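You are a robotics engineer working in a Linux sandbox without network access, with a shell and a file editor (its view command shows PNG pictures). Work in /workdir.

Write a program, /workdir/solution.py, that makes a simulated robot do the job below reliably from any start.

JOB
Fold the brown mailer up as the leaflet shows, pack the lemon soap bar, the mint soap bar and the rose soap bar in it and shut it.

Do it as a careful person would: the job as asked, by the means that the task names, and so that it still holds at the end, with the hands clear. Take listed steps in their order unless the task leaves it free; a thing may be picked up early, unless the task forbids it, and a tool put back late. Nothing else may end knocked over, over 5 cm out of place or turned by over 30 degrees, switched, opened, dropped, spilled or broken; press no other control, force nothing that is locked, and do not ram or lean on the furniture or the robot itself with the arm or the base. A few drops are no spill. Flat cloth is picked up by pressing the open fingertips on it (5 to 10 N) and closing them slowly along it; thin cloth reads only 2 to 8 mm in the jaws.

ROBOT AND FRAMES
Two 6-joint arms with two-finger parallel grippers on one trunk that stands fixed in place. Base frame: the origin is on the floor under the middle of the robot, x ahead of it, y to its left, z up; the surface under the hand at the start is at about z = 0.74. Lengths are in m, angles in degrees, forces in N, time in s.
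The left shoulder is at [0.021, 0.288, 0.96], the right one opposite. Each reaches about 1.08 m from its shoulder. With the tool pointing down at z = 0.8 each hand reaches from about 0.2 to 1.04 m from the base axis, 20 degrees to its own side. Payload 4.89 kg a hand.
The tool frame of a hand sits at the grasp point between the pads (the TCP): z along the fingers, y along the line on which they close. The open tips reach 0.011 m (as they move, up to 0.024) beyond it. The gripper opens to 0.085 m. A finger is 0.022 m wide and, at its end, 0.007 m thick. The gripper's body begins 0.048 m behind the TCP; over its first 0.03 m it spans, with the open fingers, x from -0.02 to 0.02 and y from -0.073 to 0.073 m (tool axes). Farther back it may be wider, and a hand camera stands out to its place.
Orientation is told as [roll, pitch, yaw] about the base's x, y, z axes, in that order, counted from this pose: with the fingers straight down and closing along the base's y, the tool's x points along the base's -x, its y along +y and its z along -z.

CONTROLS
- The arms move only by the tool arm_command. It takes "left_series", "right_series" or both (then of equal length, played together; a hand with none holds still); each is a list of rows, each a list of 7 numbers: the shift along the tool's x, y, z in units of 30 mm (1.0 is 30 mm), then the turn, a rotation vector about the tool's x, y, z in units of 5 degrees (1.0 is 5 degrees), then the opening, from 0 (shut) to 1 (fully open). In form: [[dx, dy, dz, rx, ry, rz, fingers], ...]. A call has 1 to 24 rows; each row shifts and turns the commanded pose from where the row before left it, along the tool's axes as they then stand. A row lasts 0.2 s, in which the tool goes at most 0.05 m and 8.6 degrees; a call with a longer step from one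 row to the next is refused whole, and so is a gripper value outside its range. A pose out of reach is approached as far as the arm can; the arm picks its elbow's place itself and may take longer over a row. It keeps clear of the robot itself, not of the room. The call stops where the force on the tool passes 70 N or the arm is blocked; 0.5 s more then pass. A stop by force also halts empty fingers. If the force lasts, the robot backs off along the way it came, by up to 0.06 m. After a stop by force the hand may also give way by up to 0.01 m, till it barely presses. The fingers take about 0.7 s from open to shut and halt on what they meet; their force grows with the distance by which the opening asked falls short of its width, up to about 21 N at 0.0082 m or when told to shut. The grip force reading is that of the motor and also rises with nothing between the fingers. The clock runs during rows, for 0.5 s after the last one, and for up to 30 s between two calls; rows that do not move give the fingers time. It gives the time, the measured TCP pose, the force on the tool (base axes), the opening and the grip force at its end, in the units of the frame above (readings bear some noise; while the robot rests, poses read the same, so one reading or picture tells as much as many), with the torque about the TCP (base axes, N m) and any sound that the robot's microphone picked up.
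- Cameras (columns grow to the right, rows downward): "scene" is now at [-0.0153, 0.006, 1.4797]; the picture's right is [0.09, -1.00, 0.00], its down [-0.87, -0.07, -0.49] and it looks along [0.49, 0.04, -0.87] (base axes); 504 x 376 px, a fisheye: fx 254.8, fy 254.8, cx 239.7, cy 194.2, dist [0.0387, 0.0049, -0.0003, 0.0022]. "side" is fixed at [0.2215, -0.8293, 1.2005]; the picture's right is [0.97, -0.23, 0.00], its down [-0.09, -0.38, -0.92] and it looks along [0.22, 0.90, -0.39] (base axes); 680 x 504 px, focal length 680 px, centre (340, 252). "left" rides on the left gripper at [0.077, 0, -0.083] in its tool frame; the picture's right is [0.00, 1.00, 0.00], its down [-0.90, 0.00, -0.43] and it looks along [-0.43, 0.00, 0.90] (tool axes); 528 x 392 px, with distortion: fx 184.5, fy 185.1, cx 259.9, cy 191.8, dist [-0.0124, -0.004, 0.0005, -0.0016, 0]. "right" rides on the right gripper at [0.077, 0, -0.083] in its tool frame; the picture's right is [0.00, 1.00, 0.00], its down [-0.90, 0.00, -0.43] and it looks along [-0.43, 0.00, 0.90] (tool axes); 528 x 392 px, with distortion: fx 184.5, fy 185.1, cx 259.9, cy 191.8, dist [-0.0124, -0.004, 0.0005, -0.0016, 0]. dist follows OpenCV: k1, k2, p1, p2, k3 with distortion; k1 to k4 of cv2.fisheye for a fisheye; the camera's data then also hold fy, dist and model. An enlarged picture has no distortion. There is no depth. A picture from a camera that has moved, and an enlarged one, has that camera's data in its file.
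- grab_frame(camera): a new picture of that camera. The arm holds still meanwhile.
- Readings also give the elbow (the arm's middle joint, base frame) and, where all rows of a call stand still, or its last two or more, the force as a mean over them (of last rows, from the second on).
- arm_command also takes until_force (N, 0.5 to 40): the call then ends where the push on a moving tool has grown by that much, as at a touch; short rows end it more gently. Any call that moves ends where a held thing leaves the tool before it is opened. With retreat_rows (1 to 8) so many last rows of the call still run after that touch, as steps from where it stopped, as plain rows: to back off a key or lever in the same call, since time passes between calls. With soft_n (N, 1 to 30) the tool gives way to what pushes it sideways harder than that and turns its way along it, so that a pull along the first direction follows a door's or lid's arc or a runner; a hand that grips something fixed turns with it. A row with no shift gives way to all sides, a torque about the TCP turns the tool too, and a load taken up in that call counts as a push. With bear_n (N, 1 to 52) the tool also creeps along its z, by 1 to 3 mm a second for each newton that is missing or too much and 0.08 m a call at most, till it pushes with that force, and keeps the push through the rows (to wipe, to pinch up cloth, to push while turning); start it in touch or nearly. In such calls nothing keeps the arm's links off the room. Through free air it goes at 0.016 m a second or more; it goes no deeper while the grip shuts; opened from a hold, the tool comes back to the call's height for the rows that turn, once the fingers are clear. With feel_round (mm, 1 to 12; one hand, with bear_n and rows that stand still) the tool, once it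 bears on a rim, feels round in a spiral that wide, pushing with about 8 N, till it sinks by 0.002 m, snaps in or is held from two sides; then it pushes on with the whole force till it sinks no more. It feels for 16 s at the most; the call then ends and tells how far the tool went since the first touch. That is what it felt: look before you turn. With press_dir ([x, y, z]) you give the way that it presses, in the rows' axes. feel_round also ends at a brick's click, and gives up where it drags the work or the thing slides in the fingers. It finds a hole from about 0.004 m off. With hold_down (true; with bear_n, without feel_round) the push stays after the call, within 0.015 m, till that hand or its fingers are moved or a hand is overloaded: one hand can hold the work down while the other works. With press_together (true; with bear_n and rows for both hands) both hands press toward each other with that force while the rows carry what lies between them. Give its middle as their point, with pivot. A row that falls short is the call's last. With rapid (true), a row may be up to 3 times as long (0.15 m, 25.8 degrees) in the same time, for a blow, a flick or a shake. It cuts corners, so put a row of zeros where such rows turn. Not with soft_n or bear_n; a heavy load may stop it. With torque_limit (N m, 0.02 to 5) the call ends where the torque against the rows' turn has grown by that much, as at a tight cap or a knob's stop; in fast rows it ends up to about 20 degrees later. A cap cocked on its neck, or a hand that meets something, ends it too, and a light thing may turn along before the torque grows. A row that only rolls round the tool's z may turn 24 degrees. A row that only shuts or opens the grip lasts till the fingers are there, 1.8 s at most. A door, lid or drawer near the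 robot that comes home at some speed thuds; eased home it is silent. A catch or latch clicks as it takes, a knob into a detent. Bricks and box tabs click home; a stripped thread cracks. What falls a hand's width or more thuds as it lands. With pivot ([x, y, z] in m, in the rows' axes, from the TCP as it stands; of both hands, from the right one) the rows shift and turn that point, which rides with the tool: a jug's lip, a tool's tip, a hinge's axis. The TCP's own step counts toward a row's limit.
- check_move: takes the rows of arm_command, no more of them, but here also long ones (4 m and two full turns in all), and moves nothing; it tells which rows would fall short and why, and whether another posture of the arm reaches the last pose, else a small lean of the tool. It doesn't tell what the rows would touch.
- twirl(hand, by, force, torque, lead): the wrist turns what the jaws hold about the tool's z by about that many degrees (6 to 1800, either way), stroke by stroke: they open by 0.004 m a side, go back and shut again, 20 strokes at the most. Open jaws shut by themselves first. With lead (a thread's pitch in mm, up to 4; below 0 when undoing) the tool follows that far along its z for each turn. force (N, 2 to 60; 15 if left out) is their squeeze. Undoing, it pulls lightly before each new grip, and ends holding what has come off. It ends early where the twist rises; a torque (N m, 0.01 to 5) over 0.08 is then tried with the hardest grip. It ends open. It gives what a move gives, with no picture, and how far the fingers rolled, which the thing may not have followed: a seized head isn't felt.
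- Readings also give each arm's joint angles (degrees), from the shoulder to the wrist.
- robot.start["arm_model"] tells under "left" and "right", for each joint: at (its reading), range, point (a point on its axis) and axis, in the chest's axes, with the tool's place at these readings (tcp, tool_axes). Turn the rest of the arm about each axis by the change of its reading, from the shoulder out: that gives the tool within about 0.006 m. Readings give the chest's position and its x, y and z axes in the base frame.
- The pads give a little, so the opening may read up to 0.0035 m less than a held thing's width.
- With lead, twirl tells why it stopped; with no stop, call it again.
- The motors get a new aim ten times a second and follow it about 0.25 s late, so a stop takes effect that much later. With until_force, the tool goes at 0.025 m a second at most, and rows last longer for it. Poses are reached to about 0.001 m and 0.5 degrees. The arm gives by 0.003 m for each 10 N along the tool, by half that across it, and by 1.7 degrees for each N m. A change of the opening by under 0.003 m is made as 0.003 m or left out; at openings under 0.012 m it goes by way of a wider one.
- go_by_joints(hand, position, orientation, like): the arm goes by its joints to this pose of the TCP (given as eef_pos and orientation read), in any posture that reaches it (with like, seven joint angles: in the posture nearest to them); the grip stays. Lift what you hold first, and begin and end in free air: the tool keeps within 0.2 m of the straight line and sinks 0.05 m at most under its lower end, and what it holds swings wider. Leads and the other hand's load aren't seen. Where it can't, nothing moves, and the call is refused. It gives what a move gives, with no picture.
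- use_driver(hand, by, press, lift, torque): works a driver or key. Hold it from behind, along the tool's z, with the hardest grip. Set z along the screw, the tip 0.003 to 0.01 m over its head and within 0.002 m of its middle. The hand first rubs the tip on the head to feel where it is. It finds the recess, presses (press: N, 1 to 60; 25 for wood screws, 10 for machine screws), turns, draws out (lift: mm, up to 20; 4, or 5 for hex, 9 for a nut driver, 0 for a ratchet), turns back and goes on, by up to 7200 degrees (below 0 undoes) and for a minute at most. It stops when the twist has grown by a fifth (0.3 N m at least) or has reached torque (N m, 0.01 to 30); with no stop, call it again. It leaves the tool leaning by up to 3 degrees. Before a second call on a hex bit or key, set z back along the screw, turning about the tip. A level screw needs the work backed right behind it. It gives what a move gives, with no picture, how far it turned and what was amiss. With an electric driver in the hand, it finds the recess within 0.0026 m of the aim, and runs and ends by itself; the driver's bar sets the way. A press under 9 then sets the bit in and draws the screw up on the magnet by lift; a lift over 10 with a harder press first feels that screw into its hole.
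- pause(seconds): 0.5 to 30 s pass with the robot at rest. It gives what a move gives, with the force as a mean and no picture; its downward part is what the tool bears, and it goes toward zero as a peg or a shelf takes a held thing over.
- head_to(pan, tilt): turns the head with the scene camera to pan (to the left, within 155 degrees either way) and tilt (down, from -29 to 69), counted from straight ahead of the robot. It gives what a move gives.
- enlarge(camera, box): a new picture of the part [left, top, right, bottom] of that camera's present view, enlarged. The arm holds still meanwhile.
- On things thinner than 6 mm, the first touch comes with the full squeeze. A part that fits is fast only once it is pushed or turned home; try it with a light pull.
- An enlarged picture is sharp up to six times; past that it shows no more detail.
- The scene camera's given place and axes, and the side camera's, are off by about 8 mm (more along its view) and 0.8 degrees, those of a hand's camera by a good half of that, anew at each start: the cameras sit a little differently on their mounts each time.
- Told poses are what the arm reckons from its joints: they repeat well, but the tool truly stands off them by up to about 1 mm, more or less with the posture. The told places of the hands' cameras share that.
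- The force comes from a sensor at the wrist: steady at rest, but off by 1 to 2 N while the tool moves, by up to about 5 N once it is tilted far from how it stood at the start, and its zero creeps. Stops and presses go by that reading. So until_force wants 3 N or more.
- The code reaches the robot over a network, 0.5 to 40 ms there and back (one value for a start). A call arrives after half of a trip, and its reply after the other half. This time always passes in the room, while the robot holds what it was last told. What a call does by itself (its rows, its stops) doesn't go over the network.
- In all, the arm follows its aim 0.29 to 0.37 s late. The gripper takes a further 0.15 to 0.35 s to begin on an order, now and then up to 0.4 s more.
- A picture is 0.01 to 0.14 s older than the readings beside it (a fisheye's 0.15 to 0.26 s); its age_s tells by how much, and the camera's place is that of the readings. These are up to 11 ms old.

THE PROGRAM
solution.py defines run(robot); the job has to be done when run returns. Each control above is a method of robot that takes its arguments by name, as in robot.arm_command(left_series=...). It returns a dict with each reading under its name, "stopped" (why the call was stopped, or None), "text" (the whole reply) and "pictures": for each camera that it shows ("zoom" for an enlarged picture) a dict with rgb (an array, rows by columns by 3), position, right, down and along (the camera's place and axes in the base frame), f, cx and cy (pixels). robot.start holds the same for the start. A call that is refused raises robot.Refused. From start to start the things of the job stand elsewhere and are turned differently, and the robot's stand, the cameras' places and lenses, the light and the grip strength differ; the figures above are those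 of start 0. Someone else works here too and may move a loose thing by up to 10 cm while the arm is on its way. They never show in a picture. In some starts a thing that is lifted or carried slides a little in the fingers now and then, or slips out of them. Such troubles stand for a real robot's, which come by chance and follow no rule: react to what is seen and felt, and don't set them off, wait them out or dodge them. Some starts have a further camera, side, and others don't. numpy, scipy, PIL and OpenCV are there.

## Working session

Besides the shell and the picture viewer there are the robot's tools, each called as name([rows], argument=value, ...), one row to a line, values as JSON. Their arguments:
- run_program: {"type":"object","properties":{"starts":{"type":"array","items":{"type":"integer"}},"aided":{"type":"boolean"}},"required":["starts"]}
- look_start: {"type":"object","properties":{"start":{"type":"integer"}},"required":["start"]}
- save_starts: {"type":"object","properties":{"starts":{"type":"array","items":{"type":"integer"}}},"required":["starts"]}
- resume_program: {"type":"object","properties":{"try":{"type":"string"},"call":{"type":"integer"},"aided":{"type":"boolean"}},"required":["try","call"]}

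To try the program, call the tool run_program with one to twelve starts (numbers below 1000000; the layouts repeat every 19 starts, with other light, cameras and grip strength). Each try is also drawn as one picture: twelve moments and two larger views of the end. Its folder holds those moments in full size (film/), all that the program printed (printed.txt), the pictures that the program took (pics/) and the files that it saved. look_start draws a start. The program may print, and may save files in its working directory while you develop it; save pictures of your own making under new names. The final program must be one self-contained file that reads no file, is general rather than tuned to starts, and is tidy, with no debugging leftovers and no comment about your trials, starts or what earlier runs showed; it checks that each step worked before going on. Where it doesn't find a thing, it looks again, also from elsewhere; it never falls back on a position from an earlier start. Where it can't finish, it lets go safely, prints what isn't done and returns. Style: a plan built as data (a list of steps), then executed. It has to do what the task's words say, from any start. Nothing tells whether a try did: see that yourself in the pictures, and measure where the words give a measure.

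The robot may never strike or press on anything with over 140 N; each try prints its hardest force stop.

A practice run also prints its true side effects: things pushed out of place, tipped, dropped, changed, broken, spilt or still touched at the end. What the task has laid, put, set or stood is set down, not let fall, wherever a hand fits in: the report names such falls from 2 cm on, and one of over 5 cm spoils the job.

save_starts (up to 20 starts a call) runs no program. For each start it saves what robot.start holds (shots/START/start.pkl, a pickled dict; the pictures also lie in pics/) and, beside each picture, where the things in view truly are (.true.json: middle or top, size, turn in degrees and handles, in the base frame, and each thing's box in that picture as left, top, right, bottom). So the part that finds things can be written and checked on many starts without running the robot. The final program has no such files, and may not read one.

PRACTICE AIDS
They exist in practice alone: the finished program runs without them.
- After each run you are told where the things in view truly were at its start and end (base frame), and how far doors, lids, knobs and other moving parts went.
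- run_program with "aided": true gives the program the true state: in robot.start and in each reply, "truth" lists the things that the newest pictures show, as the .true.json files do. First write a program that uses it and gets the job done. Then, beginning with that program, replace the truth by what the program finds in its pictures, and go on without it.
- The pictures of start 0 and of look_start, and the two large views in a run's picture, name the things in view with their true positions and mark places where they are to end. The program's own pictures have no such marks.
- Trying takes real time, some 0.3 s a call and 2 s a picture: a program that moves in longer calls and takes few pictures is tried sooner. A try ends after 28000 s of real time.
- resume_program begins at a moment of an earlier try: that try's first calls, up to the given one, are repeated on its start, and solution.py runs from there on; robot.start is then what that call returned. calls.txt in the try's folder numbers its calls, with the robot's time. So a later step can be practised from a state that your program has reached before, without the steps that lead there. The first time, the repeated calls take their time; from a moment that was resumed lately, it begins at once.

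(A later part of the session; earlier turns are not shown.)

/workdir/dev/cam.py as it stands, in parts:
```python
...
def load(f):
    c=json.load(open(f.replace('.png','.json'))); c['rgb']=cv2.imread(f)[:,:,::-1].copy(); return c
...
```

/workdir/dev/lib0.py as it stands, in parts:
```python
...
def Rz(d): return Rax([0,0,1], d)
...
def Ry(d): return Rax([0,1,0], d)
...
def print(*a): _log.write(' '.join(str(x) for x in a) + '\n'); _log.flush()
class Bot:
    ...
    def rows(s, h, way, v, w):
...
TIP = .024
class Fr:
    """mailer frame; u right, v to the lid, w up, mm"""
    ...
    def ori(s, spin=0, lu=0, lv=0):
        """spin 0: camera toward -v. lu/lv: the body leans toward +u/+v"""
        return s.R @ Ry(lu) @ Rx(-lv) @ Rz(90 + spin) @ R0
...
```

View /workdir/pics/leaflet.png

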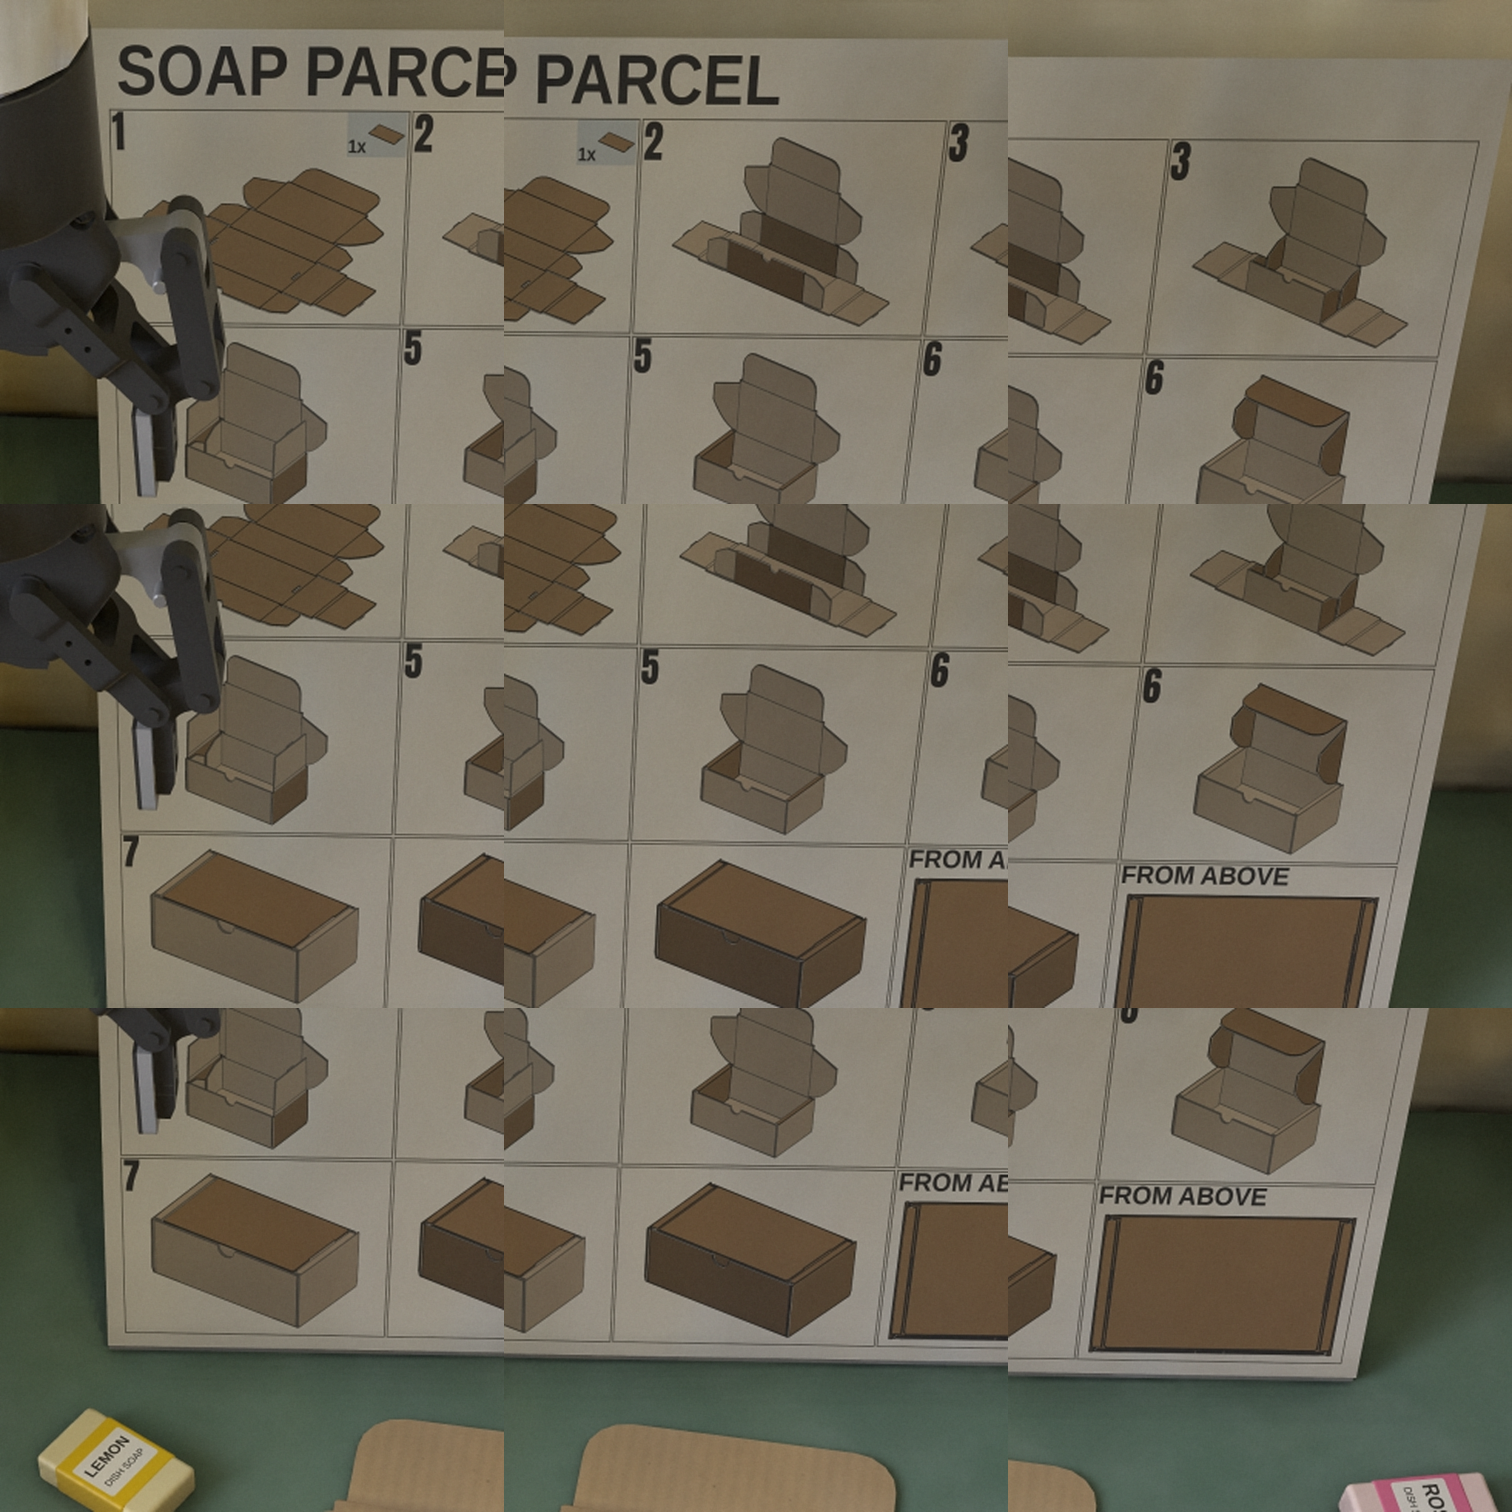

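View /workdir/start0/pics/000_scene.png

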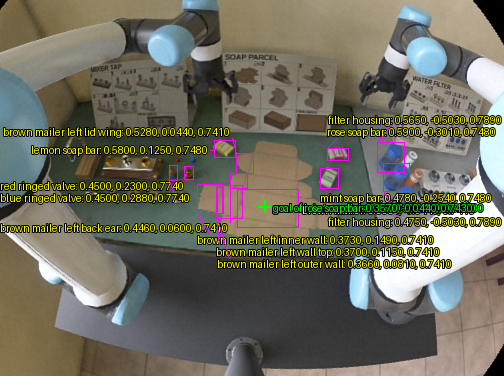

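```bash
cd /workdir; dev/l 2; python3 - <<'E'
import pickle
s=pickle.load(open('shots/0/start.pkl','rb'))
print(s.keys())
import json
print(json.dumps(s['arm_model'],default=lambda a:a.tolist())[:3000])
E
```

```text
runs/018_start0
edge pre 5.9 | r tip [  27.9 -123.3    0.5] F [  2.1 -12.1   5.1] | M[0.355, -0.044, 0.741]/-96.0/t0 | 
f5 8.7 pre 7.6 lifted | r tip [  28.9 -112.1   32.4] F [  2.8 -14.6   3.6] | M[0.358, -0.045, 0.741]/-96.0/t0 FW=30.6 | 
   L now 60.2
off | M[0.358, -0.045, 0.741]/-96.0/t0 FW=11 | 
push 146 | r tip [ 27.4 -27.5  30.1] F [ -0.8 -10.5   5.6] | M[0.358, -0.045, 0.741]/-96.0/t0 FW=138.1 RFE=-4.7 LFE=-4.7 | 
dwell | r tip [ 27.5 -26.6  29.2] F [-1.7 -8.2  3.5] | M[0.358, -0.045, 0.741]/-96.0/t0 FW=140 RFE=-10.4 LFE=-10.4 | 
   back | M[0.357, -0.045, 0.741]/-95.0/t0 FW=81 RFE=-0.9 LFE=-0.9 | 
END front 24.4
edge pre 7.0 | r tip [-19.9 277.1   2.3] F [-1.   8.5 -0.4] | M[0.357, -0.045, 0.742]/-95.0/t0 TF=1 LLW=0.6 LBE=0.3 FW=80.9 | 
f5 8.6 pre 8.7 lifted | r tip [-19.8 266.5  32.9] F [-0.3  9.5  2. ] | M[0.356, -0.045, 0.742]/-95.0/t0 TF=34.2 LLW=0.6 LBE=0.6 FW=80.9 | 
   L now 54.8
off | M[0.356, -0.045, 0.742]/-95.0/t0 TF=6.5 LLW=0.6 LBE=0.6 FW=80.9 | 
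astride | r tip [-19.7 238.6  -3.2] F [-0.2  0.1  0.2] | M[0.356, -0.045, 0.742]/-95.0/t0 TF=9.2 LLW=0.6 LBE=0.6 FW=80.9 | 
pinch | l tip [-30.1 132.3   5.4] F [-2.7 -3.9 29.1] | r tip [-20.3 215.   35.8] F [1.6 0.9 5.6] | M[0.356, -0.045, 0.742]/-95.0/t0 TF=89.2 LLW=0.7 LBE=0.6 FW=80.9 | 
0.0032 16.0
rehold | l tip [-152.2    9.8    6. ] F [-0.9 -8.  42.8] | r tip [-20.1 214.9  35.8] F [-1.   0.8  3.4] | M[0.356, -0.045, 0.742]/-95.0/t0 LWT=-1.5 TF=89.2 LIW=1.8 LFE=-0.9 LBE=0.6 LLW=0.7 | 
p40 | l tip [-152.2    9.9    6. ] F [-0.9 -7.4 42.3] | r tip [-19.5 177.  138.7] F [-1.6  2.6 -0.2] | M[0.356, -0.045, 0.742]/-95.0/t0 LWT=-0.6 TF=46.5 LIW=2.3 LOW=-1.4 LFE=-0.9 LBE=0.6 L=12.1 LLW=0.7 | 
p90 | l tip [-152.2    9.9    6. ] F [-0.9 -7.  41.8] | r tip [-20.1  52.3 198.2] F [-2.1  2.1  3.1] | M[0.356, -0.045, 0.742]/-96.0/t0 LWT=-1.7 TF=-1.9 LIW=2.3 LBE=0.6 LFE=-0.9 L=9.1 LLW=0.7 | 
p130 | l tip [-152.3   10.     6. ] F [-0.8 -7.  42. ] | r tip [-20.5 -53.5 159.7] F [-1.8 -0.6  3.5] | M[0.356, -0.045, 0.742]/-96.0/t0 LWT=-1.7 TF=-42.6 LIW=2.3 LBE=0.6 LFE=-0.9 LLW=0.7 L=6 FW=80.9 | 
p146 | l tip [-152.3   10.     6. ] F [-0.4 -7.3 42.5] | r tip [-20.7 -86.4 126.2] F [-4.1 -0.3  3.3] | M[0.356, -0.045, 0.742]/-96.0/t0 LWT=-1.7 TF=-54.5 LIW=2.3 LBE=-2.3 LFE=-0.9 LLW=0.7 L=14.1 FW=80.9 | 
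   snap M[0.356, -0.045, 0.742]/-96.0/t0 LWT=-1.7 TF=-54.5 LIW=2.3 LBE=-2.3 LFE=-0.9 LLW=0.7 L=14.1 FW=80.9
dwell | l tip [-152.3   10.1    6. ] F [-0.6 -6.8 42.4] | r tip [-20.5 -86.5 126. ] F [-4.2 -0.4  2.8] | M[0.356, -0.045, 0.742]/-95.0/t0 LWT=-1.7 TF=-54.1 LIW=2.3 LBE=-6.4 LFE=-0.9 LLW=0.7 L=11.6 FW=80.9 | 
p85 | l tip [-152.3   10.1    6. ] F [-0.4 -7.5 42.9] | r tip [-19.9  65.9 198.2] F [-1.2 -0.7  6.8] | M[0.356, -0.045, 0.742]/-95.0/t0 LWT=-1.7 TF=3.1 LIW=2.3 LBE=-0.9 LFE=-0.9 L=3.3 LLW=0.7 | 
free | l tip [-152.3   10.2    6. ] F [-0.8 -7.2 42.4] | r tip [-19.8  66.5 245.9] F [ 0.3 -0.4 -0.4] | M[0.356, -0.045, 0.742]/-95.0/t0 LWT=-1.7 LIW=2.3 LBE=-0.9 LFE=-0.9 TF=-5.1 LLW=0.7 L=1.4 BW=78.3 | 
   snap M[0.356, -0.044, 0.742]/-95.0/t0 LLW=0.7 LFE=-0.9 LWT=-1.3 LBE=-0.9 LIW=1.4 RFE=-0.9
END back 65.8
032_zoom.png 039_zoom.png runs/019_start0
hold | r tip [54.4 -8.   3.5] F [ 2.5 -5.1 24.4] | M[0.356, -0.044, 0.741]/-95.0/t0 RFE=-0.9 FW=80.9 RBE=-0.9 BW=78.2 LFE=-0.9 LLW=0.7 LIW=1.4 LWT=-1.3 | 
behind | l tip [-128.1   85.6   18.1] F [-1.5  2.2 -1.9] | M[0.357, -0.045, 0.741]/-96.0/t0 LBE=6 RFE=-0.9 LLW=-1.6 FW=80.9 RBE=-0.9 LWT=-1.3 BW=74.2 LIW=1.3 | 
e40 | l tip [-127.1   42.1   18.2] F [-0.8  2.7 -3. ] | M[0.357, -0.045, 0.741]/-96.0/t0 LBE=37.7 LWT=-1.3 RFE=-0.9 LIW=1.3 RBE=-0.9 FW=80.9 LLW=-1.5 BW=92.4 LFE=-0.9 | 
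e100 | l tip [-96.8  18.6  17.7] F [-1.6  1.7 -1.6] | M[0.357, -0.045, 0.741]/-96.0/t0 LBE=93.7 LWT=-1.3 LFE=-0.9 RFE=-0.9 RBE=-0.8 FW=80.9 LLW=-1.5 BW=91.3 LIW=1.3 | 
emax | l tip [-61.9  30.9  18.3] F [-0.9  0.7 -1.1] | M[0.357, -0.045, 0.741]/-96.0/t0 LBE=151.7 RFE=-0.9 FW=80.9 BW=73.1 RBE=-0.8 LFE=-0.9 LWT=-1.3 LLW=-1.5 | 
   snap M[0.357, -0.045, 0.741]/-96.0/t0 LBE=151.8 RFE=-0.9 FW=80.9 BW=73.1 RBE=-0.8 LFE=-0.9 LWT=-1.3 LLW=-1.5
dwell | l tip [-61.6  30.8  18.2] F [-1.   0.5 -1.1] | M[0.357, -0.045, 0.741]/-96.0/t0 LBE=151.6 RFE=-0.9 FW=80.8 BW=73 RBE=-0.8 LFE=-0.9 LWT=-1.3 LLW=-1.5 | 
done | M[0.357, -0.045, 0.741]/-96.0/t0 RFE=-0.9 FW=80.8 RBE=-0.8 BW=72.5 LIW=1.3 LWT=-1.3 LLW=-1.5 LBE=84.6 | 
behind | l tip [-128.2  -87.1   17.2] F [-1.3  0.2 -1.7] | M[0.357, -0.045, 0.741]/-96.0/t0 LFE=-0.9 RFE=-0.9 FW=80.8 RBE=-0.8 BW=72.5 LWT=-1.3 LIW=1.3 | 
e40 | l tip [-127.2  -43.2   17.7] F [-1.4 -2.  -2.3] | M[0.357, -0.045, 0.741]/-96.0/t0 LFE=32.4 LWT=-1.3 RFE=-0.9 FW=86.1 LIW=1.3 RBE=-0.8 LBE=84.6 BW=72.5 | 
e100 | l tip [-96.9 -19.5  17.8] F [-2.6 -0.9 -2.7] | M[0.357, -0.045, 0.741]/-96.0/t0 LFE=93.1 LBE=84.6 RFE=-0.9 LWT=-1.3 FW=87 RBE=-0.8 BW=72.5 LIW=1.3 | 
emax | l tip [-62.2 -31.3  17.6] F [-2.2  0.9 -1. ] | M[0.357, -0.045, 0.741]/-96.0/t0 LFE=161.7 RFE=-0.9 LBE=84.6 FW=75.1 RBE=-0.8 BW=72.5 LWT=-1.3 | 
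   snap M[0.357, -0.045, 0.741]/-96.0/t0 LFE=161.7 RFE=-0.9 LBE=84.6 FW=75.1 RBE=-0.8 BW=72.5 LWT=-1.3
dwell | l tip [-62.3 -31.4  17.7] F [-1.4  1.2 -0.7] | M[0.357, -0.045, 0.741]/-96.0/t0 LFE=161.2 RFE=-0.9 LBE=84.6 FW=74.3 RBE=-0.8 BW=72.5 LWT=-1.3 | 
done | M[0.357, -0.045, 0.741]/-96.0/t0 RFE=-0.9 FW=74.3 RBE=-0.8 BW=72.5 LIW=1.3 LWT=-1.3 LFE=90.2 LBE=84.6 | 
   snap M[0.357, -0.045, 0.741]/-96.0/t0 RFE=-0.9 FW=74.3 RBE=-0.8 BW=72.5 LIW=1.3 LWT=-1.3 LFE=90.2 LBE=84.6
END ears 93.0
hold | l tip [-35.1  -7.5   3. ] F [-3.  -4.6 23. ] | M[0.357, -0.045, 0.741]/-96.0/t0 LFE=76.1 FW=75.5 LBE=84.6 BW=72.3 RFE=-0.9 LWT=-1.3 | 
SHORT ['right'] [array([-93., -35.,  78.])] ["right hand out of reach, approached as far as the arm can: row 2 (row 2: the arm would meet the robot's body; short by 0.013 m and 7.0 degrees)", "right joints allow a turn about the tool's z of: [170.0, -170.0]"]
047_zoom.png 055_zoom.png 059_zoom.png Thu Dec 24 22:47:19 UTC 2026
dict_keys(['stopped', 'text', 'clock', 'left_eef_pos', 'left_orientation', 'left_force', 'left_torque', 'left_grip_width', 'left_grasp_force', 'left_joint angles', 'left_elbow', 'right_eef_pos', 'right_orientation', 'right_force', 'right_torque', 'right_grip_width', 'right_grasp_force', 'right_joint angles', 'right_elbow', 'chest position', 'chest axes', 'head pan, tilt', 'pictures', 'arm_model'])
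{"left": {"at": [16.53, 10.07, 0.0, 99.21, 109.3, 89.99, 16.58], "range": [[-170.0, 170.0], [-95.0, 112.0], [0.0, 0.0], [2.0, 164.0], [-66.0, 273.0], [-170.0, 170.0], [-175.0, 175.0]], "point": [[0.06, 0.42, 0.0], [0.0207, 0.2877, 0.0], [0.0207, 0.2877, 0.0], [0.1293, 0.3921, 0.4185], [0.484, 0.2869, 0.289], [0.4478, 0.1651, 0.289], [0.5437, 0.1366, 0.189]], "axis": [[0.0, 0.0, -1.0], [0.2845, 0.9587, 0.0], [0.0, 0.0, 0.0], [0.2845, 0.9587, 0.0], [-0.2845, -0.9587, 0.0], [0.9587, -0.2845, 0.0004], [-0.0003, 0.0003, 1.0]], "slides": [false, false, false, false, false, false, false], "tcp": [0.5438, 0.1366, 0.047], "tool_axes": [[-1.0, -0.0008, -0.0003], [-0.0008, 1.0, -0.0003], [0.0003, -0.0003, -1.0]]}, "right": {"at": [-7.16, 4.17, 0.0, 103.6, 107.86, 89.99, -7.19], "range": [[-170.0, 170.0], [-95.0, 112.0], [0.0, 0.0], [2.0, 164.0], [-66.0, 273.0], [-170.0, 170.0], [-175.0, 175.0]], "point": [[0.06, -0.42, 0.0], [0.0772, -0.2831, 0.0], [0.0772, -0.2831, 0.0], [0.0915, -0.4169, 0.4239], [0.4619, -0.4634, 0.3042], [0.4777, -0.3374, 0.3042], [0.5771, -0.3499, 0.2044]], "axis": [[0.0, 0.0, 1.0], [0.1246, 0.9922, 0.0], [0.0, 0.0, 0.0], [0.1246, 0.9922, 0.0], [-0.1246, -0.9922, 0.0], [-0.9922, 0.1246, -0.0015], [0.0015, 0.0001, -1.0]], "slides": [false, false, false, false, false, false, false], "tcp": [0.5773, -0.3499, 0.0623], "tool_axes": [[-1.0, -0.0005, -0.0015], [-0.0005, 1.0, 0.0001], [0.0015, 0.0001, -1.0]]}}
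```

```bash
cd /workdir; grep -n "hold_down" dev/e*.py | head -5; cat > dev/e9.py <<'E'
import re
def run(robot):
    b = Bot(robot)
    h = 'right'; p0, R0_ = b.cmd[h]
    def rowsto(way):
        p, R = p0, R0_; rows = []
        for p1, R1 in way:
            rows.append([*map(float, R.T @ (p1 - p) / .03), *map(float, Rot.from_matrix(R.T @ R1).as_rotvec(degrees=True) / 5), 0.]); p, R = p1, R1
        return rows
    M = Fr(0, 0, -90); first = True
    for y in (-.02, -.12, -.2, -.28):
        for spin in (0, 90, -90):
            out = []
            for lu, lv in ((0, 0), (0, -22), (0, 20), (22, 0), (-15, 0), (22, -10), (35, 0), (0, -40)):
                R = M.ori(spin, lu, lv)
                xs = np.arange(.54, .13, -.02)
                way = [(np.array([.54, y, .85]), R)] + [(np.array([x, y, .755]) - R[:, 2] * TIP, R) for x in xs]
                t = robot.check_move(right_series=rowsto(way))['text']
                if first and 'short' in t: print(t[:700]); first = False
                m = re.findall(r'row (\d+)', t)
                if m:
                    k = min(map(int, m)); why = 'B' if 'body' in t.split('row %d' % k)[1][:80] else '?'
                    out.append('%d,%d:%.2f%s' % (lu, lv, xs[max(0, k - 2)], why))
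                else: out.append('%d,%d:ok' % (lu, lv))
            print(y, spin, ' '.join(out))
E
cat dev/lib0.py dev/e9.py > solution.py
```

```text
(no output)
```

run_program(starts=[0], aided=true)

```text
start 0: the program ran to its end; ended at 1 s after 96 calls; force stops 0; side effects: none; picture: runs/020_start0/film.png
truly, at the start (base frame, m): brown mailer middle [0.353, -0.044, 0.741], turned -96.0 degrees; lemon soap bar middle [0.58, 0.125, 0.748], turned -33.0 degrees; brown mailer inside top [0.357, -0.044, 0.743], turned -96.0 degrees; mint soap bar middle [0.478, -0.254, 0.748], turned 62.0 degrees; rose soap bar middle [0.59, -0.301, 0.748], turned -170.0 degrees; filter housing middle [0.565, -0.503, 0.789], turned -90.0 degrees; blue button middle [0.52, 0.23, 0.747], turned -90.0 degrees; red ringed valve middle [0.45, 0.23, 0.774], turned -90.0 degrees; brown mailer left lid wing middle [0.528, 0.044, 0.741], turned to 0.0 degrees (shut 90.0, open 0.0); filter housing middle [0.475, -0.503, 0.789], turned -90.0 degrees; brown mailer left back ear middle [0.446, 0.06, 0.741], turned to 0.0 degrees (shut 90.0, open 0.0); red button middle [0.52, 0.288, 0.747], turned -90.0 degrees; blue ringed valve middle [0.45, 0.288, 0.774], turned -90.0 degrees; brown mailer left inner wall middle [0.373, 0.149, 0.741], turned to -0.0 degrees (shut 90.0, open 0.0); brown mailer left wall top middle [0.37, 0.115, 0.741], turned to -0.0 degrees (shut 90.0, open 0.0); brown mailer left outer wall middle [0.366, 0.081, 0.741], turned to -0.0 degrees (shut 90.0, open 0.0)
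truly, at the end (base frame, m): brown mailer middle [0.353, -0.044, 0.741], turned -96.0 degrees; lemon soap bar middle [0.58, 0.125, 0.748], turned -33.0 degrees; brown mailer inside top [0.357, -0.044, 0.743], turned -96.0 degrees; mint soap bar middle [0.478, -0.254, 0.748], turned 62.0 degrees; rose soap bar middle [0.59, -0.301, 0.748], turned -170.0 degrees; filter housing middle [0.565, -0.503, 0.789], turned -90.0 degrees; blue button middle [0.52, 0.23, 0.747], turned -90.0 degrees; red ringed valve middle [0.45, 0.23, 0.774], turned -90.0 degrees; brown mailer left lid wing middle [0.528, 0.044, 0.741], turned to 0.0 degrees (shut 90.0, open 0.0); filter housing middle [0.475, -0.503, 0.789], turned -90.0 degrees; brown mailer left back ear middle [0.446, 0.06, 0.741], turned to 0.0 degrees (shut 90.0, open 0.0); red button middle [0.52, 0.288, 0.747], turned -90.0 degrees; blue ringed valve middle [0.45, 0.288, 0.774], turned -90.0 degrees; brown mailer left inner wall middle [0.373, 0.149, 0.741], turned to -0.0 degrees (shut 90.0, open 0.0); brown mailer left wall top middle [0.37, 0.115, 0.741], turned to -0.0 degrees (shut 90.0, open 0.0); brown mailer left outer wall middle [0.366, 0.081, 0.741], turned to -0.0 degrees (shut 90.0, open 0.0)
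truly, parts that move: brown mailer left lid wing turns from 90 (shut) to 0 (open) degrees: 0 at the start, 0 to 0 on the way, 0 at the end; brown mailer left back ear turns from 90 (shut) to 0 (open) degrees: 0 at the start, 0 to 0 on the way, 0 at the end; brown mailer left inner wall turns from 90 (shut) to 0 (open) degrees: -0 at the start, -0 to -0 on the way, -0 at the end; brown mailer left wall top turns from 90 (shut) to 0 (open) degrees: -0 at the start, -0 to -0 on the way, -0 at the end; brown mailer left outer wall turns from 90 (shut) to 0 (open) degrees: -0 at the start, -0 to -0 on the way, -0 at the end
```

```bash
cd /workdir; cat $(ls -d runs/* | tail -1)/log.txt
```

```text
right hand would fall short: row 21, 22 (row 21: the arm would meet the robot's body; short by 0.015 m and 0.0 degrees; no clear posture reaches the last pose from here)
-0.02 0 0,0:0.16? 0,-22:0.18? 0,20:0.16? 22,0:0.16? -15,0:0.54? 22,-10:0.18? 35,0:0.16? 0,-40:0.30?
-0.02 90 0,0:0.20? 0,-22:0.24? 0,20:0.20? 22,0:0.20? -15,0:0.54? 22,-10:0.24? 35,0:0.22? 0,-40:0.28?
-0.02 -90 0,0:0.20? 0,-22:0.24? 0,20:0.20? 22,0:0.20? -15,0:0.54? 22,-10:0.24? 35,0:0.22? 0,-40:0.28?
-0.12 0 0,0:0.16? 0,-22:0.18? 0,20:0.16? 22,0:0.24? -15,0:0.16? 22,-10:0.30? 35,0:0.28? 0,-40:0.30?
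-0.12 90 0,0:0.20? 0,-22:0.24? 0,20:0.20? 22,0:0.24? -15,0:0.20? 22,-10:0.30? 35,0:0.28? 0,-40:0.28?
-0.12 -90 0,0:0.20? 0,-22:0.24? 0,20:0.20? 22,0:0.24? -15,0:0.20? 22,-10:0.30? 35,0:0.28? 0,-40:0.28?
-0.2 0 0,0:0.20? 0,-22:0.32? 0,20:0.16? 22,0:0.30? -15,0:0.16? 22,-10:0.34? 35,0:0.32? 0,-40:0.36?
-0.2 90 0,0:0.20? 0,-22:0.32? 0,20:0.20? 22,0:0.30? -15,0:0.20? 22,-10:0.34? 35,0:0.32? 0,-40:0.36?
-0.2 -90 0,0:0.20? 0,-22:0.32? 0,20:0.20? 22,0:0.30? -15,0:0.20? 22,-10:0.34? 35,0:0.32? 0,-40:0.36?
-0.28 0 0,0:0.28? 0,-22:0.38? 0,20:0.18? 22,0:0.32? -15,0:0.22? 22,-10:0.36? 35,0:0.32? 0,-40:0.44?
-0.28 90 0,0:0.28? 0,-22:0.38? 0,20:0.20? 22,0:0.32? -15,0:0.22? 22,-10:0.36? 35,0:0.32? 0,-40:0.44?
-0.28 -90 0,0:0.28? 0,-22:0.38? 0,20:0.20? 22,0:0.32? -15,0:0.22? 22,-10:0.36? 35,0:0.32? 0,-40:0.44?
```

```bash
cd /workdir; cat > dev/lay.py <<'E'
import json, glob, numpy as np
def things(k):
    T = {}
    for f in glob.glob('shots/%d/pics/*.true.json' % k):
        d = json.load(open(f))
        for t in (d if isinstance(d, list) else d.get('things', d.get('truth'))): T[(t['name'], tuple(np.round(t.get('centre', t.get('top', [0,0,0])), 2)))] = t
    return list(T.values())
if __name__ == '__main__':
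  for k in range(19):
    T = things(k); m = [t for t in T if t['name'] == 'brown mailer'][0]; o = np.array(m['centre'][:2]); a = np.radians(m['yaw']); R = np.array([[np.cos(a), -np.sin(a)], [np.sin(a), np.cos(a)]])
    s = '%2d (%.2f,%.2f,%d)' % (k, *o, m['yaw'])
    for t in sorted(T, key=lambda t: t['name']):
        if 'soap bar' in t['name'] and 'goal' not in t['name']:
            p = R.T @ (np.array(t['centre'][:2]) - o) * 1000; s += ' %s(%d,%d)' % (t['name'][0], *p)
    ob = [(R.T @ (np.array(t['centre'][:2]) - o) * 1000, t['name']) for t in T if 'valve' in t['name'] or 'housing' in t['name']]
    for w in ('valve', 'housing'):
        c = [p for p, n in ob if w in n]
        if c: p = min(c, key=lambda p: np.hypot(p[0], p[1])); s += ' %s(%d,%d)' % (w[0].upper(), *p)
    d = lambda u, v, sg: np.linalg.norm(o + R @ np.array([u, v]) / 1000 - [.06, -sg * .42])
    s += ' d(232,-30) L%.2f R%.2f' % (d(-232, -30, -1), d(232, -30, 1))
    print(s)
E
python3 dev/lay.py
```

```text
 0 (0.35,-0.04,-96) l(-191,208) m(195,146) r(230,262) V(-282,67) H(443,169) d(232,-30) L0.37 R0.28
 1 (0.31,-0.01,-103) l(-320,213) m(201,96) r(181,428) V(-316,69) H(391,258) d(232,-30) L0.34 R0.25
 2 (0.35,-0.00,-71) l(-154,243) m(335,234) r(250,118) V(-236,182) H(464,-32) d(232,-30) L0.29 R0.39
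 3 (0.45,-0.13,-90) l(-221,219) m(230,115) r(141,284) H(323,33) d(232,-30) L0.48 R0.37
 4 (0.36,0.05,-74) l(-91,314) m(203,99) r(148,246) V(-279,222) H(407,-41) d(232,-30) L0.26 R0.41
 5 (0.36,0.02,-64) l(-138,276) m(319,-60) r(293,184) V(-240,214) H(429,-83) d(232,-30) L0.27 R0.44
 6 (0.31,-0.05,-78) l(-191,245) m(341,188) r(185,169) V(-295,206) H(408,-9) d(232,-30) L0.30 R0.30
 7 (0.37,-0.06,-85) l(-262,308) m(214,221) r(120,282) H(351,37) d(232,-30) L0.36 R0.32
 8 (0.48,0.05,-100) l(-198,113) m(186,173) r(139,264) V(-399,52) H(318,204) d(232,-30) L0.45 R0.43
 9 (0.49,0.01,-114) l(-288,119) m(169,125) r(127,277) H(330,145) d(232,-30) L0.53 R0.38
10 (0.42,0.16,-79) l(-151,278) m(354,150) r(171,212) V(-240,176) d(232,-30) L0.29 R0.51
11 (0.44,-0.03,-116) l(-289,68) m(215,150) r(134,272) V(-299,-80) H(347,263) d(232,-30) L0.51 R0.32
12 (0.38,-0.04,-76) l(-288,85) m(221,108) r(212,219) V(-334,204) H(360,-36) d(232,-30) L0.34 R0.38
13 (0.41,0.02,26) l(249,176) m(68,-237) r(-134,-201) V(195,309) H(-184,-320) d(232,-30) L0.55 R0.77
14 (0.38,0.02,-67) l(-187,323) m(196,163) r(320,192) V(-284,252) H(365,-94) d(232,-30) L0.28 R0.44
15 (0.30,0.05,-85) l(-211,231) m(224,157) r(157,259) V(-311,175) H(420,136) d(232,-30) L0.24 R0.33
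16 (0.38,0.05,-71) l(-196,195) m(372,150) r(266,191) V(-270,218) H(430,3) d(232,-30) L0.27 R0.44
17 (0.54,0.04,-97) l(-214,171) m(214,153) r(142,244) V(-293,27) H(441,52) d(232,-30) L0.50 R0.48
18 (0.34,0.14,-112) l(-237,140) m(140,259) r(254,104) V(-261,16) d(232,-30) L0.34 R0.40
```

View /workdir/shots/13/pics/000_scene.png

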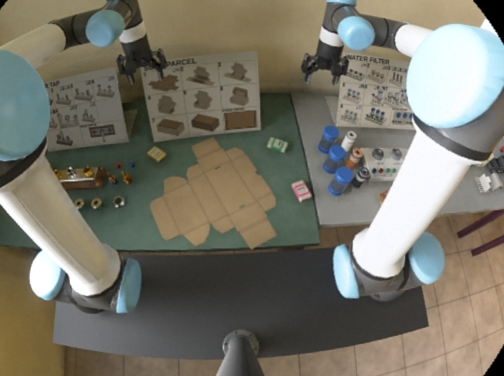

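```bash
cd /workdir; cat > dev/geo.py <<'E'
"""offline clearance model, mailer frame in mm"""
import numpy as np, cv2
from scipy.spatial.transform import Rotation as Rot
from scipy.spatial import cKDTree
R0 = np.diag([-1., 1., -1.])
def Rax(ax, d): return Rot.from_rotvec(np.array(ax, float) * np.radians(d)).as_matrix()
Rx = lambda d: Rax([1,0,0], d); Ry = lambda d: Rax([0,1,0], d); Rz = lambda d: Rax([0,0,1], d)
def ori(spin=0, lu=0, lv=0): return Ry(lu) @ Rx(-lv) @ Rz(90 + spin) @ R0
def cs(a): return np.cos(np.radians(a)), np.sin(np.radians(a))
def tiplen(w): return 24 - 56.9 + np.sqrt(57.15 ** 2 - (w / 2 - 5.4) ** 2)
def fill(poly, d=2.):
    poly = np.array(poly, np.float32); lo, hi = poly.min(0), poly.max(0)
    P = [(x, y) for x in np.arange(lo[0], hi[0], d) for y in np.arange(lo[1], hi[1], d) if cv2.pointPolygonTest(poly, (float(x), float(y)), False) > 0]
    return np.array(P + list(rim(poly, d)))
def rim(poly, d=2.):
    poly = np.array(poly, float); P = []
    for a, b in zip(poly, np.roll(poly, -1, 0)): P += list(np.linspace(a, b, int(np.linalg.norm(b - a) / d) + 2))
    return np.array(P)
def prism(poly, x0, x1, d=3.):
    f, r = fill(poly, d), rim(poly, d)
    return np.vstack([np.c_[np.full(len(f), x), f] for x in (x0, x1)] + [np.c_[np.full(len(r), x), r] for x in np.linspace(x0, x1, int((x1 - x0) / d) + 2)])
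_c = {}
def gripper(w):
    """parts: points (x, y, h above the tips)"""
    w = round(w)
    if w in _c: return _c[w]
    a = w / 2; t = tiplen(w); k = w / 85; parts = {}
    for n, s in (('+', 1), ('-', -1)):
        S = lambda p: [(s * y, h) for y, h in p]
        parts['pad' + n] = prism(S([(a, 0), (a + 7, 0), (a + 7, 7), (a + 12.5, 8), (a + 13, 38), (a, 38)]), -11, 11, 2.)
        ky, kh = 62 + 8 * k, t + 68 + 14 * k
        parts['link' + n] = np.vstack([prism(S([(a + 2, 38), (a + 13, 38), (a + 27, 46), (ky, kh), (ky - 4, kh + 10), (30, t + 88), (30, t + 74), (ky - 14, kh), (a + 14, 55), (a + 2, 55)]), -13, 13),
                                       prism(S([(a + 1, 42), (a + 12, 42), (19, t + 74), (7, t + 74)]), -20, 20)])
    parts['palm'] = prism([(-42, t + 66), (-20, t + 56), (20, t + 56), (42, t + 66), (42, t + 91), (-42, t + 91)], -20, 20, 4.)
    parts['body'] = np.array([(r * np.cos(q), r * np.sin(q), t + h) for h in range(88, 300, 5) for r in ([38] if h < 200 else [45]) for q in np.arange(0, 6.28, .12)])
    parts['block'] = prism([(-18, t + 76), (18, t + 76), (18, t + 123), (-18, t + 123)], -56, -36, 4.)
    parts['cam'] = prism([(-24, t + 78), (24, t + 78), (24, t + 115), (-24, t + 115)], 38, 102, 4.)
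    _c[w] = parts; return parts
def place(tip, R, w): return {n: np.array(tip) + (P * [1, 1, -1]) @ R.T for n, P in gripper(w).items()}
WING = [(0, 1.6), (10.4, 4), (26.4, 12.8), (42.4, 27.6), (53.6, 43.6), (53.6, 72.8), (0, 93.6)]
def _def():
    D = {'base': (None, None, None, [(-93, -51.7), (93, -51.7), (93, 51.7), (-93, 51.7)])}
    D['FW'] = ('base', (0, -51.7), (0, -1), [(-91.5, -51.7), (91.5, -51.7), (91.5, -114.5), (-91.5, -114.5)])
    D['BW'] = ('base', (0, 51.7), (0, 1), [(-91.5, 51.7), (91.5, 51.7), (91.5, 114.5), (-91.5, 114.5)])
    D['L'] = ('BW', (0, 114.5), (0, 1), [(-83.5, 114.5), (83.5, 114.5), (83.5, 214.2), (-83.5, 214.2)])
    D['TF'] = ('L', (0, 214.2), (0, 1), [(-78.5, 214.2), (78.5, 214.2), (78.5, 255), (72, 267), (60, 272.5), (-60, 272.5), (-72, 267), (-78.5, 255)])
    for n, s in (('R', 1), ('L', -1)):
        for m, t, par in (('B', 1, 'BW'), ('F', -1, 'FW')):
            D[n + m + 'E'] = (par, (s * 90, 0), (s, 0), [(s * u, t * v) for u, v in [(90, 55), (139, 55), (139, 98), (115, 112), (90, 112.5)]])
        D[n + 'LW'] = ('L', (s * 82.3, 0), (s, 0), [(s * (82.3 + a), 114.5 + r) for a, r in WING])
        D[n + 'OW'] = ('base', (s * 93, 0), (s, 0), [(s * 93, -53.5), (s * 156.3, -53.5), (s * 156.3, 53.5), (s * 93, 53.5)])
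        D[n + 'WT'] = (n + 'OW', (s * 156.3, 0), (s, 0), [(s * 156.3, -50), (s * 163.1, -50), (s * 163.1, 50), (s * 156.3, 50)])
        D[n + 'IW'] = (n + 'WT', (s * 163.1, 0), (s, 0), [(s * u, v) for u, v in [(163.1, -49), (226, -46.5), (226, -9.5), (229.5, -9.5), (229.5, 9.5), (226, 9.5), (226, 46.5), (163.1, 49)]])
    return D
DEF = _def(); PTS = {n: np.c_[fill(d[3]), np.full(len(fill(d[3])), 1.35)] for n, d in DEF.items()}
def xf(n, A):
    par, h, d, _ = DEF[n]
    if par is None: return np.eye(3), np.zeros(3)
    Rp, tp = xf(par, A); h = np.array([*h, 1.35]); R = Rax(np.cross([*d, 0], [0, 0, 1]), A.get(n, 0))
    return Rp @ R, Rp @ (h - R @ h) + tp
def card(A): return {n: PTS[n] @ xf(n, A)[0].T + xf(n, A)[1] for n in DEF}
def clear(tip, R, w, A, skip=(), extra=None, show=8):
    C = card(A); C.update(extra or {}); Gp = place(tip, R, w); out = []
    for n, P in C.items():
        T = cKDTree(P); best = min((T.query(Q, distance_upper_bound=40)[0].min() - 1.35, g) for g, Q in Gp.items() if n not in skip and (n, g[:3]) not in skip) if n not in skip else (99, '')
        if best[0] < show: out.append((best[0], n, best[1]))
    low = min((Q[:, 2].min(), g) for g, Q in Gp.items() if g[:3] != 'pad')
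    wc = np.array(tip) - R[:, 2] * (242 + tiplen(w))
    return ' '.join('%s/%s:%.0f' % (n, g, d) for d, n, g in sorted(out)) + ' | low %.0f wc(%.0f,%.0f) k=%.0f' % (low[0], wc[0], wc[1], abs(wc[0]) - .87 * wc[1])
def two(a, b):
    A, B = place(*a), place(*b); T = {n: cKDTree(P) for n, P in B.items()}
    return min((round(T[m].query(P)[0].min()), n, m) for n, P in A.items() for m in B)
E
cat > /tmp/t.py <<'E'
import sys; sys.path.insert(0, 'dev')
from geo import *
# rear finger hooks the right back ear; contact pad point (r along the ear, height w)
def hook(e, r, w, width, lu, lv, gap=0, spin=90, bw=90):
    R = ori(spin, lu, lv); c, n = cs(e); v0 = 51.7 + w / np.tan(np.radians(bw))
    q = np.array([90 + r * c + (1.35 + gap) * n, v0 - r * n + (1.35 + gap) * c, w]); nrm = np.array([n, c, 0])
    ys = np.sign(R[1, 1]); cand = [R[:, 0] * x + R[:, 1] * ys * y for x in (-11, 11) for y in (width / 2, width / 2 + 7)]
    k = min(cand, key=lambda p: p @ nrm)
    return q - k, R, width
for bw, e, r, w, width, lu, lv, gap in [(78, 0, 39, 16, 70, 14, 0, 8), (72, 0, 39, 16, 70, 14, 0, 8), (78, 0, 39, 16, 70, 14, 0, 0), (92, 1, 39, 16, 70, 14, 0, 0), (92, 15, 39, 16, 70, 15, 0, 0), (92, 30, 39, 16, 60, 14, -3, 0), (92, 45, 39, 14, 40, 10, -8, 0), (92, 60, 38, 14, 20, 5, -12, 0), (92, 80, 36, 14, 0, 0, -12, 0), (85, 110, 36, 14, 0, 0, -12, 0), (78, 130, 36, 14, 0, 0, -14, 0), (76, 150, 36, 14, 0, 0, -16, 0)]:
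    p = hook(e, r, w, width, lu, lv, gap, bw=bw)
    print(bw, e, np.round(p[0]), clear(*p, dict(BW=bw, FW=81, RBE=e), show=12), two(p, ((-30, 0, 3), ori(-90, -22, -5), 0)))
E
python3 /tmp/t.py
```

```text
78 0 [140.  29.  13.] RBE/pad-:2 RLW/palm:5 ROW/pad+:8 RWT/pad+:10 | low 47 wc(202,29) k=176 (124, 'block', 'block')
72 0 [140.  31.  13.] RBE/pad-:-1 ROW/pad+:8 RWT/pad+:10 RLW/link-:11 | low 47 wc(202,31) k=175 (124, 'block', 'block')
78 0 [140.  21.  13.] RBE/pad-:-1 ROW/pad+:8 RWT/pad+:10 RLW/palm:11 | low 47 wc(202,21) k=183 (123, 'block', 'block')
92 1 [140.  17.  13.] RBE/pad-:0 RLW/body:3 ROW/pad-:8 RWT/pad+:10 | low 47 wc(202,17) k=187 (123, 'block', 'block')
92 15 [139.   7.  13.] RBE/pad-:0 RLW/palm:6 ROW/pad+:8 RWT/pad-:10 RFE/link+:11 | low 46 wc(205,7) k=199 (124, 'block', 'block')
92 30 [135.   3.  12.] RBE/pad-:0 ROW/pad+:5 RFE/link+:5 RLW/palm:7 RWT/pad+:11 | low 43 wc(198,-11) k=207 (118, 'block', 'block')
92 45 [129.   5.   9.] RLW/link-:-1 RBE/pad-:0 ROW/pad+:1 RFE/link+:7 | low 40 wc(174,-32) k=202 (105, 'block', 'block')
92 60 [121.   9.  11.] RLW/link-:-1 RBE/pad-:-0 ROW/pad+:4 RFE/link+:10 | low 42 wc(144,-46) k=184 (88, 'block', 'block')
92 80 [109.  16.  14.] RBE/link-:-1 RLW/link-:-1 L/palm:9 ROW/pad+:10 base/pad+:11 | low 48 wc(109,-39) k=143 (67, 'block', 'block')
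85 110 [90. 12. 13.] RBE/link-:-1 RLW/link-:7 L/link-:7 ROW/pad+:8 base/pad+:8 | low 47 wc(90,-44) k=128 (49, 'block', 'block')
78 130 [79. 19. 12.] RBE/pad-:-1 base/pad+:8 ROW/pad+:8 | low 46 wc(79,-45) k=118 (38, 'block', 'block')
76 150 [70. 29. 12.] RBE/pad-:-0 base/pad+:7 | low 45 wc(70,-44) k=109 (30, 'block', 'block')
```

```bash
cd /workdir; cat > /tmp/t.py <<'E'
import sys; sys.path.insert(0, 'dev')
from geo import *
def hook(e, r, w, width, lu, lv, spin, gap=0, bw=90, t=1):
    R = ori(spin, lu, lv); c, n = cs(e); v0 = 51.7 + w / np.tan(np.radians(bw))
    q = np.array([90 + r * c + (1.35 + gap) * n, t * (v0 - r * n + (1.35 + gap) * c), w]); nrm = np.array([n, t * c, 0])
    ys = 1 if width == 0 else np.sign(R[:, 1] @ nrm)
    cand = [R[:, 0] * x + R[:, 1] * ys * y for x in (-11, 11) for y in ((width / 2, width / 2 + 7) if width else (-7, 7))]
    k = min(cand, key=lambda p: p @ nrm - .01 * np.hypot(p[0] * c - p[1] * t * n, 0) * 0 + .05 * (p[0] * c - p[1] * t * n))
    return q - k, R, width
for e, r, w, width, lu, lv, spin, gap in [(0, 38, 16, 70, 15, 0, 90, 12),(0, 38, 16, 70, 15, 0, 90, 0), (15, 37, 16, 66, 15, 0, 78, 0), (30, 35, 16, 50, 12, -2, 62, 0), (45, 32, 16, 30, 9, -6, 45, 0), (60, 30, 15, 10, 6, -10, 30, 0), (75, 29, 14, 0, 3, -13, 15, 0), (90, 29, 14, 0, 3, -14, 0, 0), (110, 31, 14, 0, 3, -15, 0, 0), (130, 33, 13, 0, 3, -17, 0, 0), (150, 34, 12, 0, 3, -19, 0, 0)]:
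  for bw in (76, 90):
    if bw == 90 and (e > 110 or gap): continue
    p = hook(e, r, w, width, lu, lv, spin, gap, bw=84 if e < 110 else 78)
    print(bw, e, np.round(p[0]), clear(*p, dict(BW=bw, FW=81, RBE=e), show=10, skip=['RBE', 'base', 'ROW', 'RWT']), two(p, ((-30, 0, 3), ori(-90, -22, -5), 0))[0])
E
python3 /tmp/t.py
```

```text
76 0 [139.  32.  13.] RLW/palm:6 | low 46 wc(205,32) k=178 124
76 0 [139.  20.  13.]  | low 46 wc(205,20) k=188 124
90 0 [139.  20.  13.] RLW/body:5 | low 46 wc(205,20) k=188 124
76 15 [130.  11.  15.]  | low 46 wc(197,11) k=188 113
90 15 [130.  11.  15.] RLW/palm:5 | low 46 wc(197,11) k=188 113
76 30 [119.  10.  15.]  | low 47 wc(173,1) k=173 99
90 30 [119.  10.  15.] RLW/block:2 | low 47 wc(173,1) k=173 99
76 45 [110.  13.  15.]  | low 48 wc(152,-14) k=164 86
90 45 [110.  13.  15.] RLW/block:-1 L/block:8 | low 48 wc(152,-14) k=164 86
76 60 [107.  16.  13.]  | low 47 wc(135,-30) k=161 71
90 60 [107.  16.  13.] RLW/block:-1 L/block:7 | low 47 wc(135,-30) k=161 71
76 75 [108.  17.  12.]  | low 45 wc(122,-43) k=159 66
90 75 [108.  17.  12.] RLW/block:-1 L/block:7 | low 45 wc(122,-43) k=159 66
76 90 [98. 13. 11.]  | low 44 wc(112,-51) k=156 58
90 90 [98. 13. 11.] RLW/block:7 L/block:7 | low 44 wc(112,-51) k=156 58
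76 110 [88. 14. 11.]  | low 43 wc(101,-54) k=148 47
90 110 [88. 14. 11.] L/block:8 RLW/block:8 | low 43 wc(101,-54) k=148 47
76 130 [77. 18.  9.]  | low 41 wc(90,-60) k=142 38
76 150 [68. 26.  8.]  | low 39 wc(81,-61) k=134 31
```

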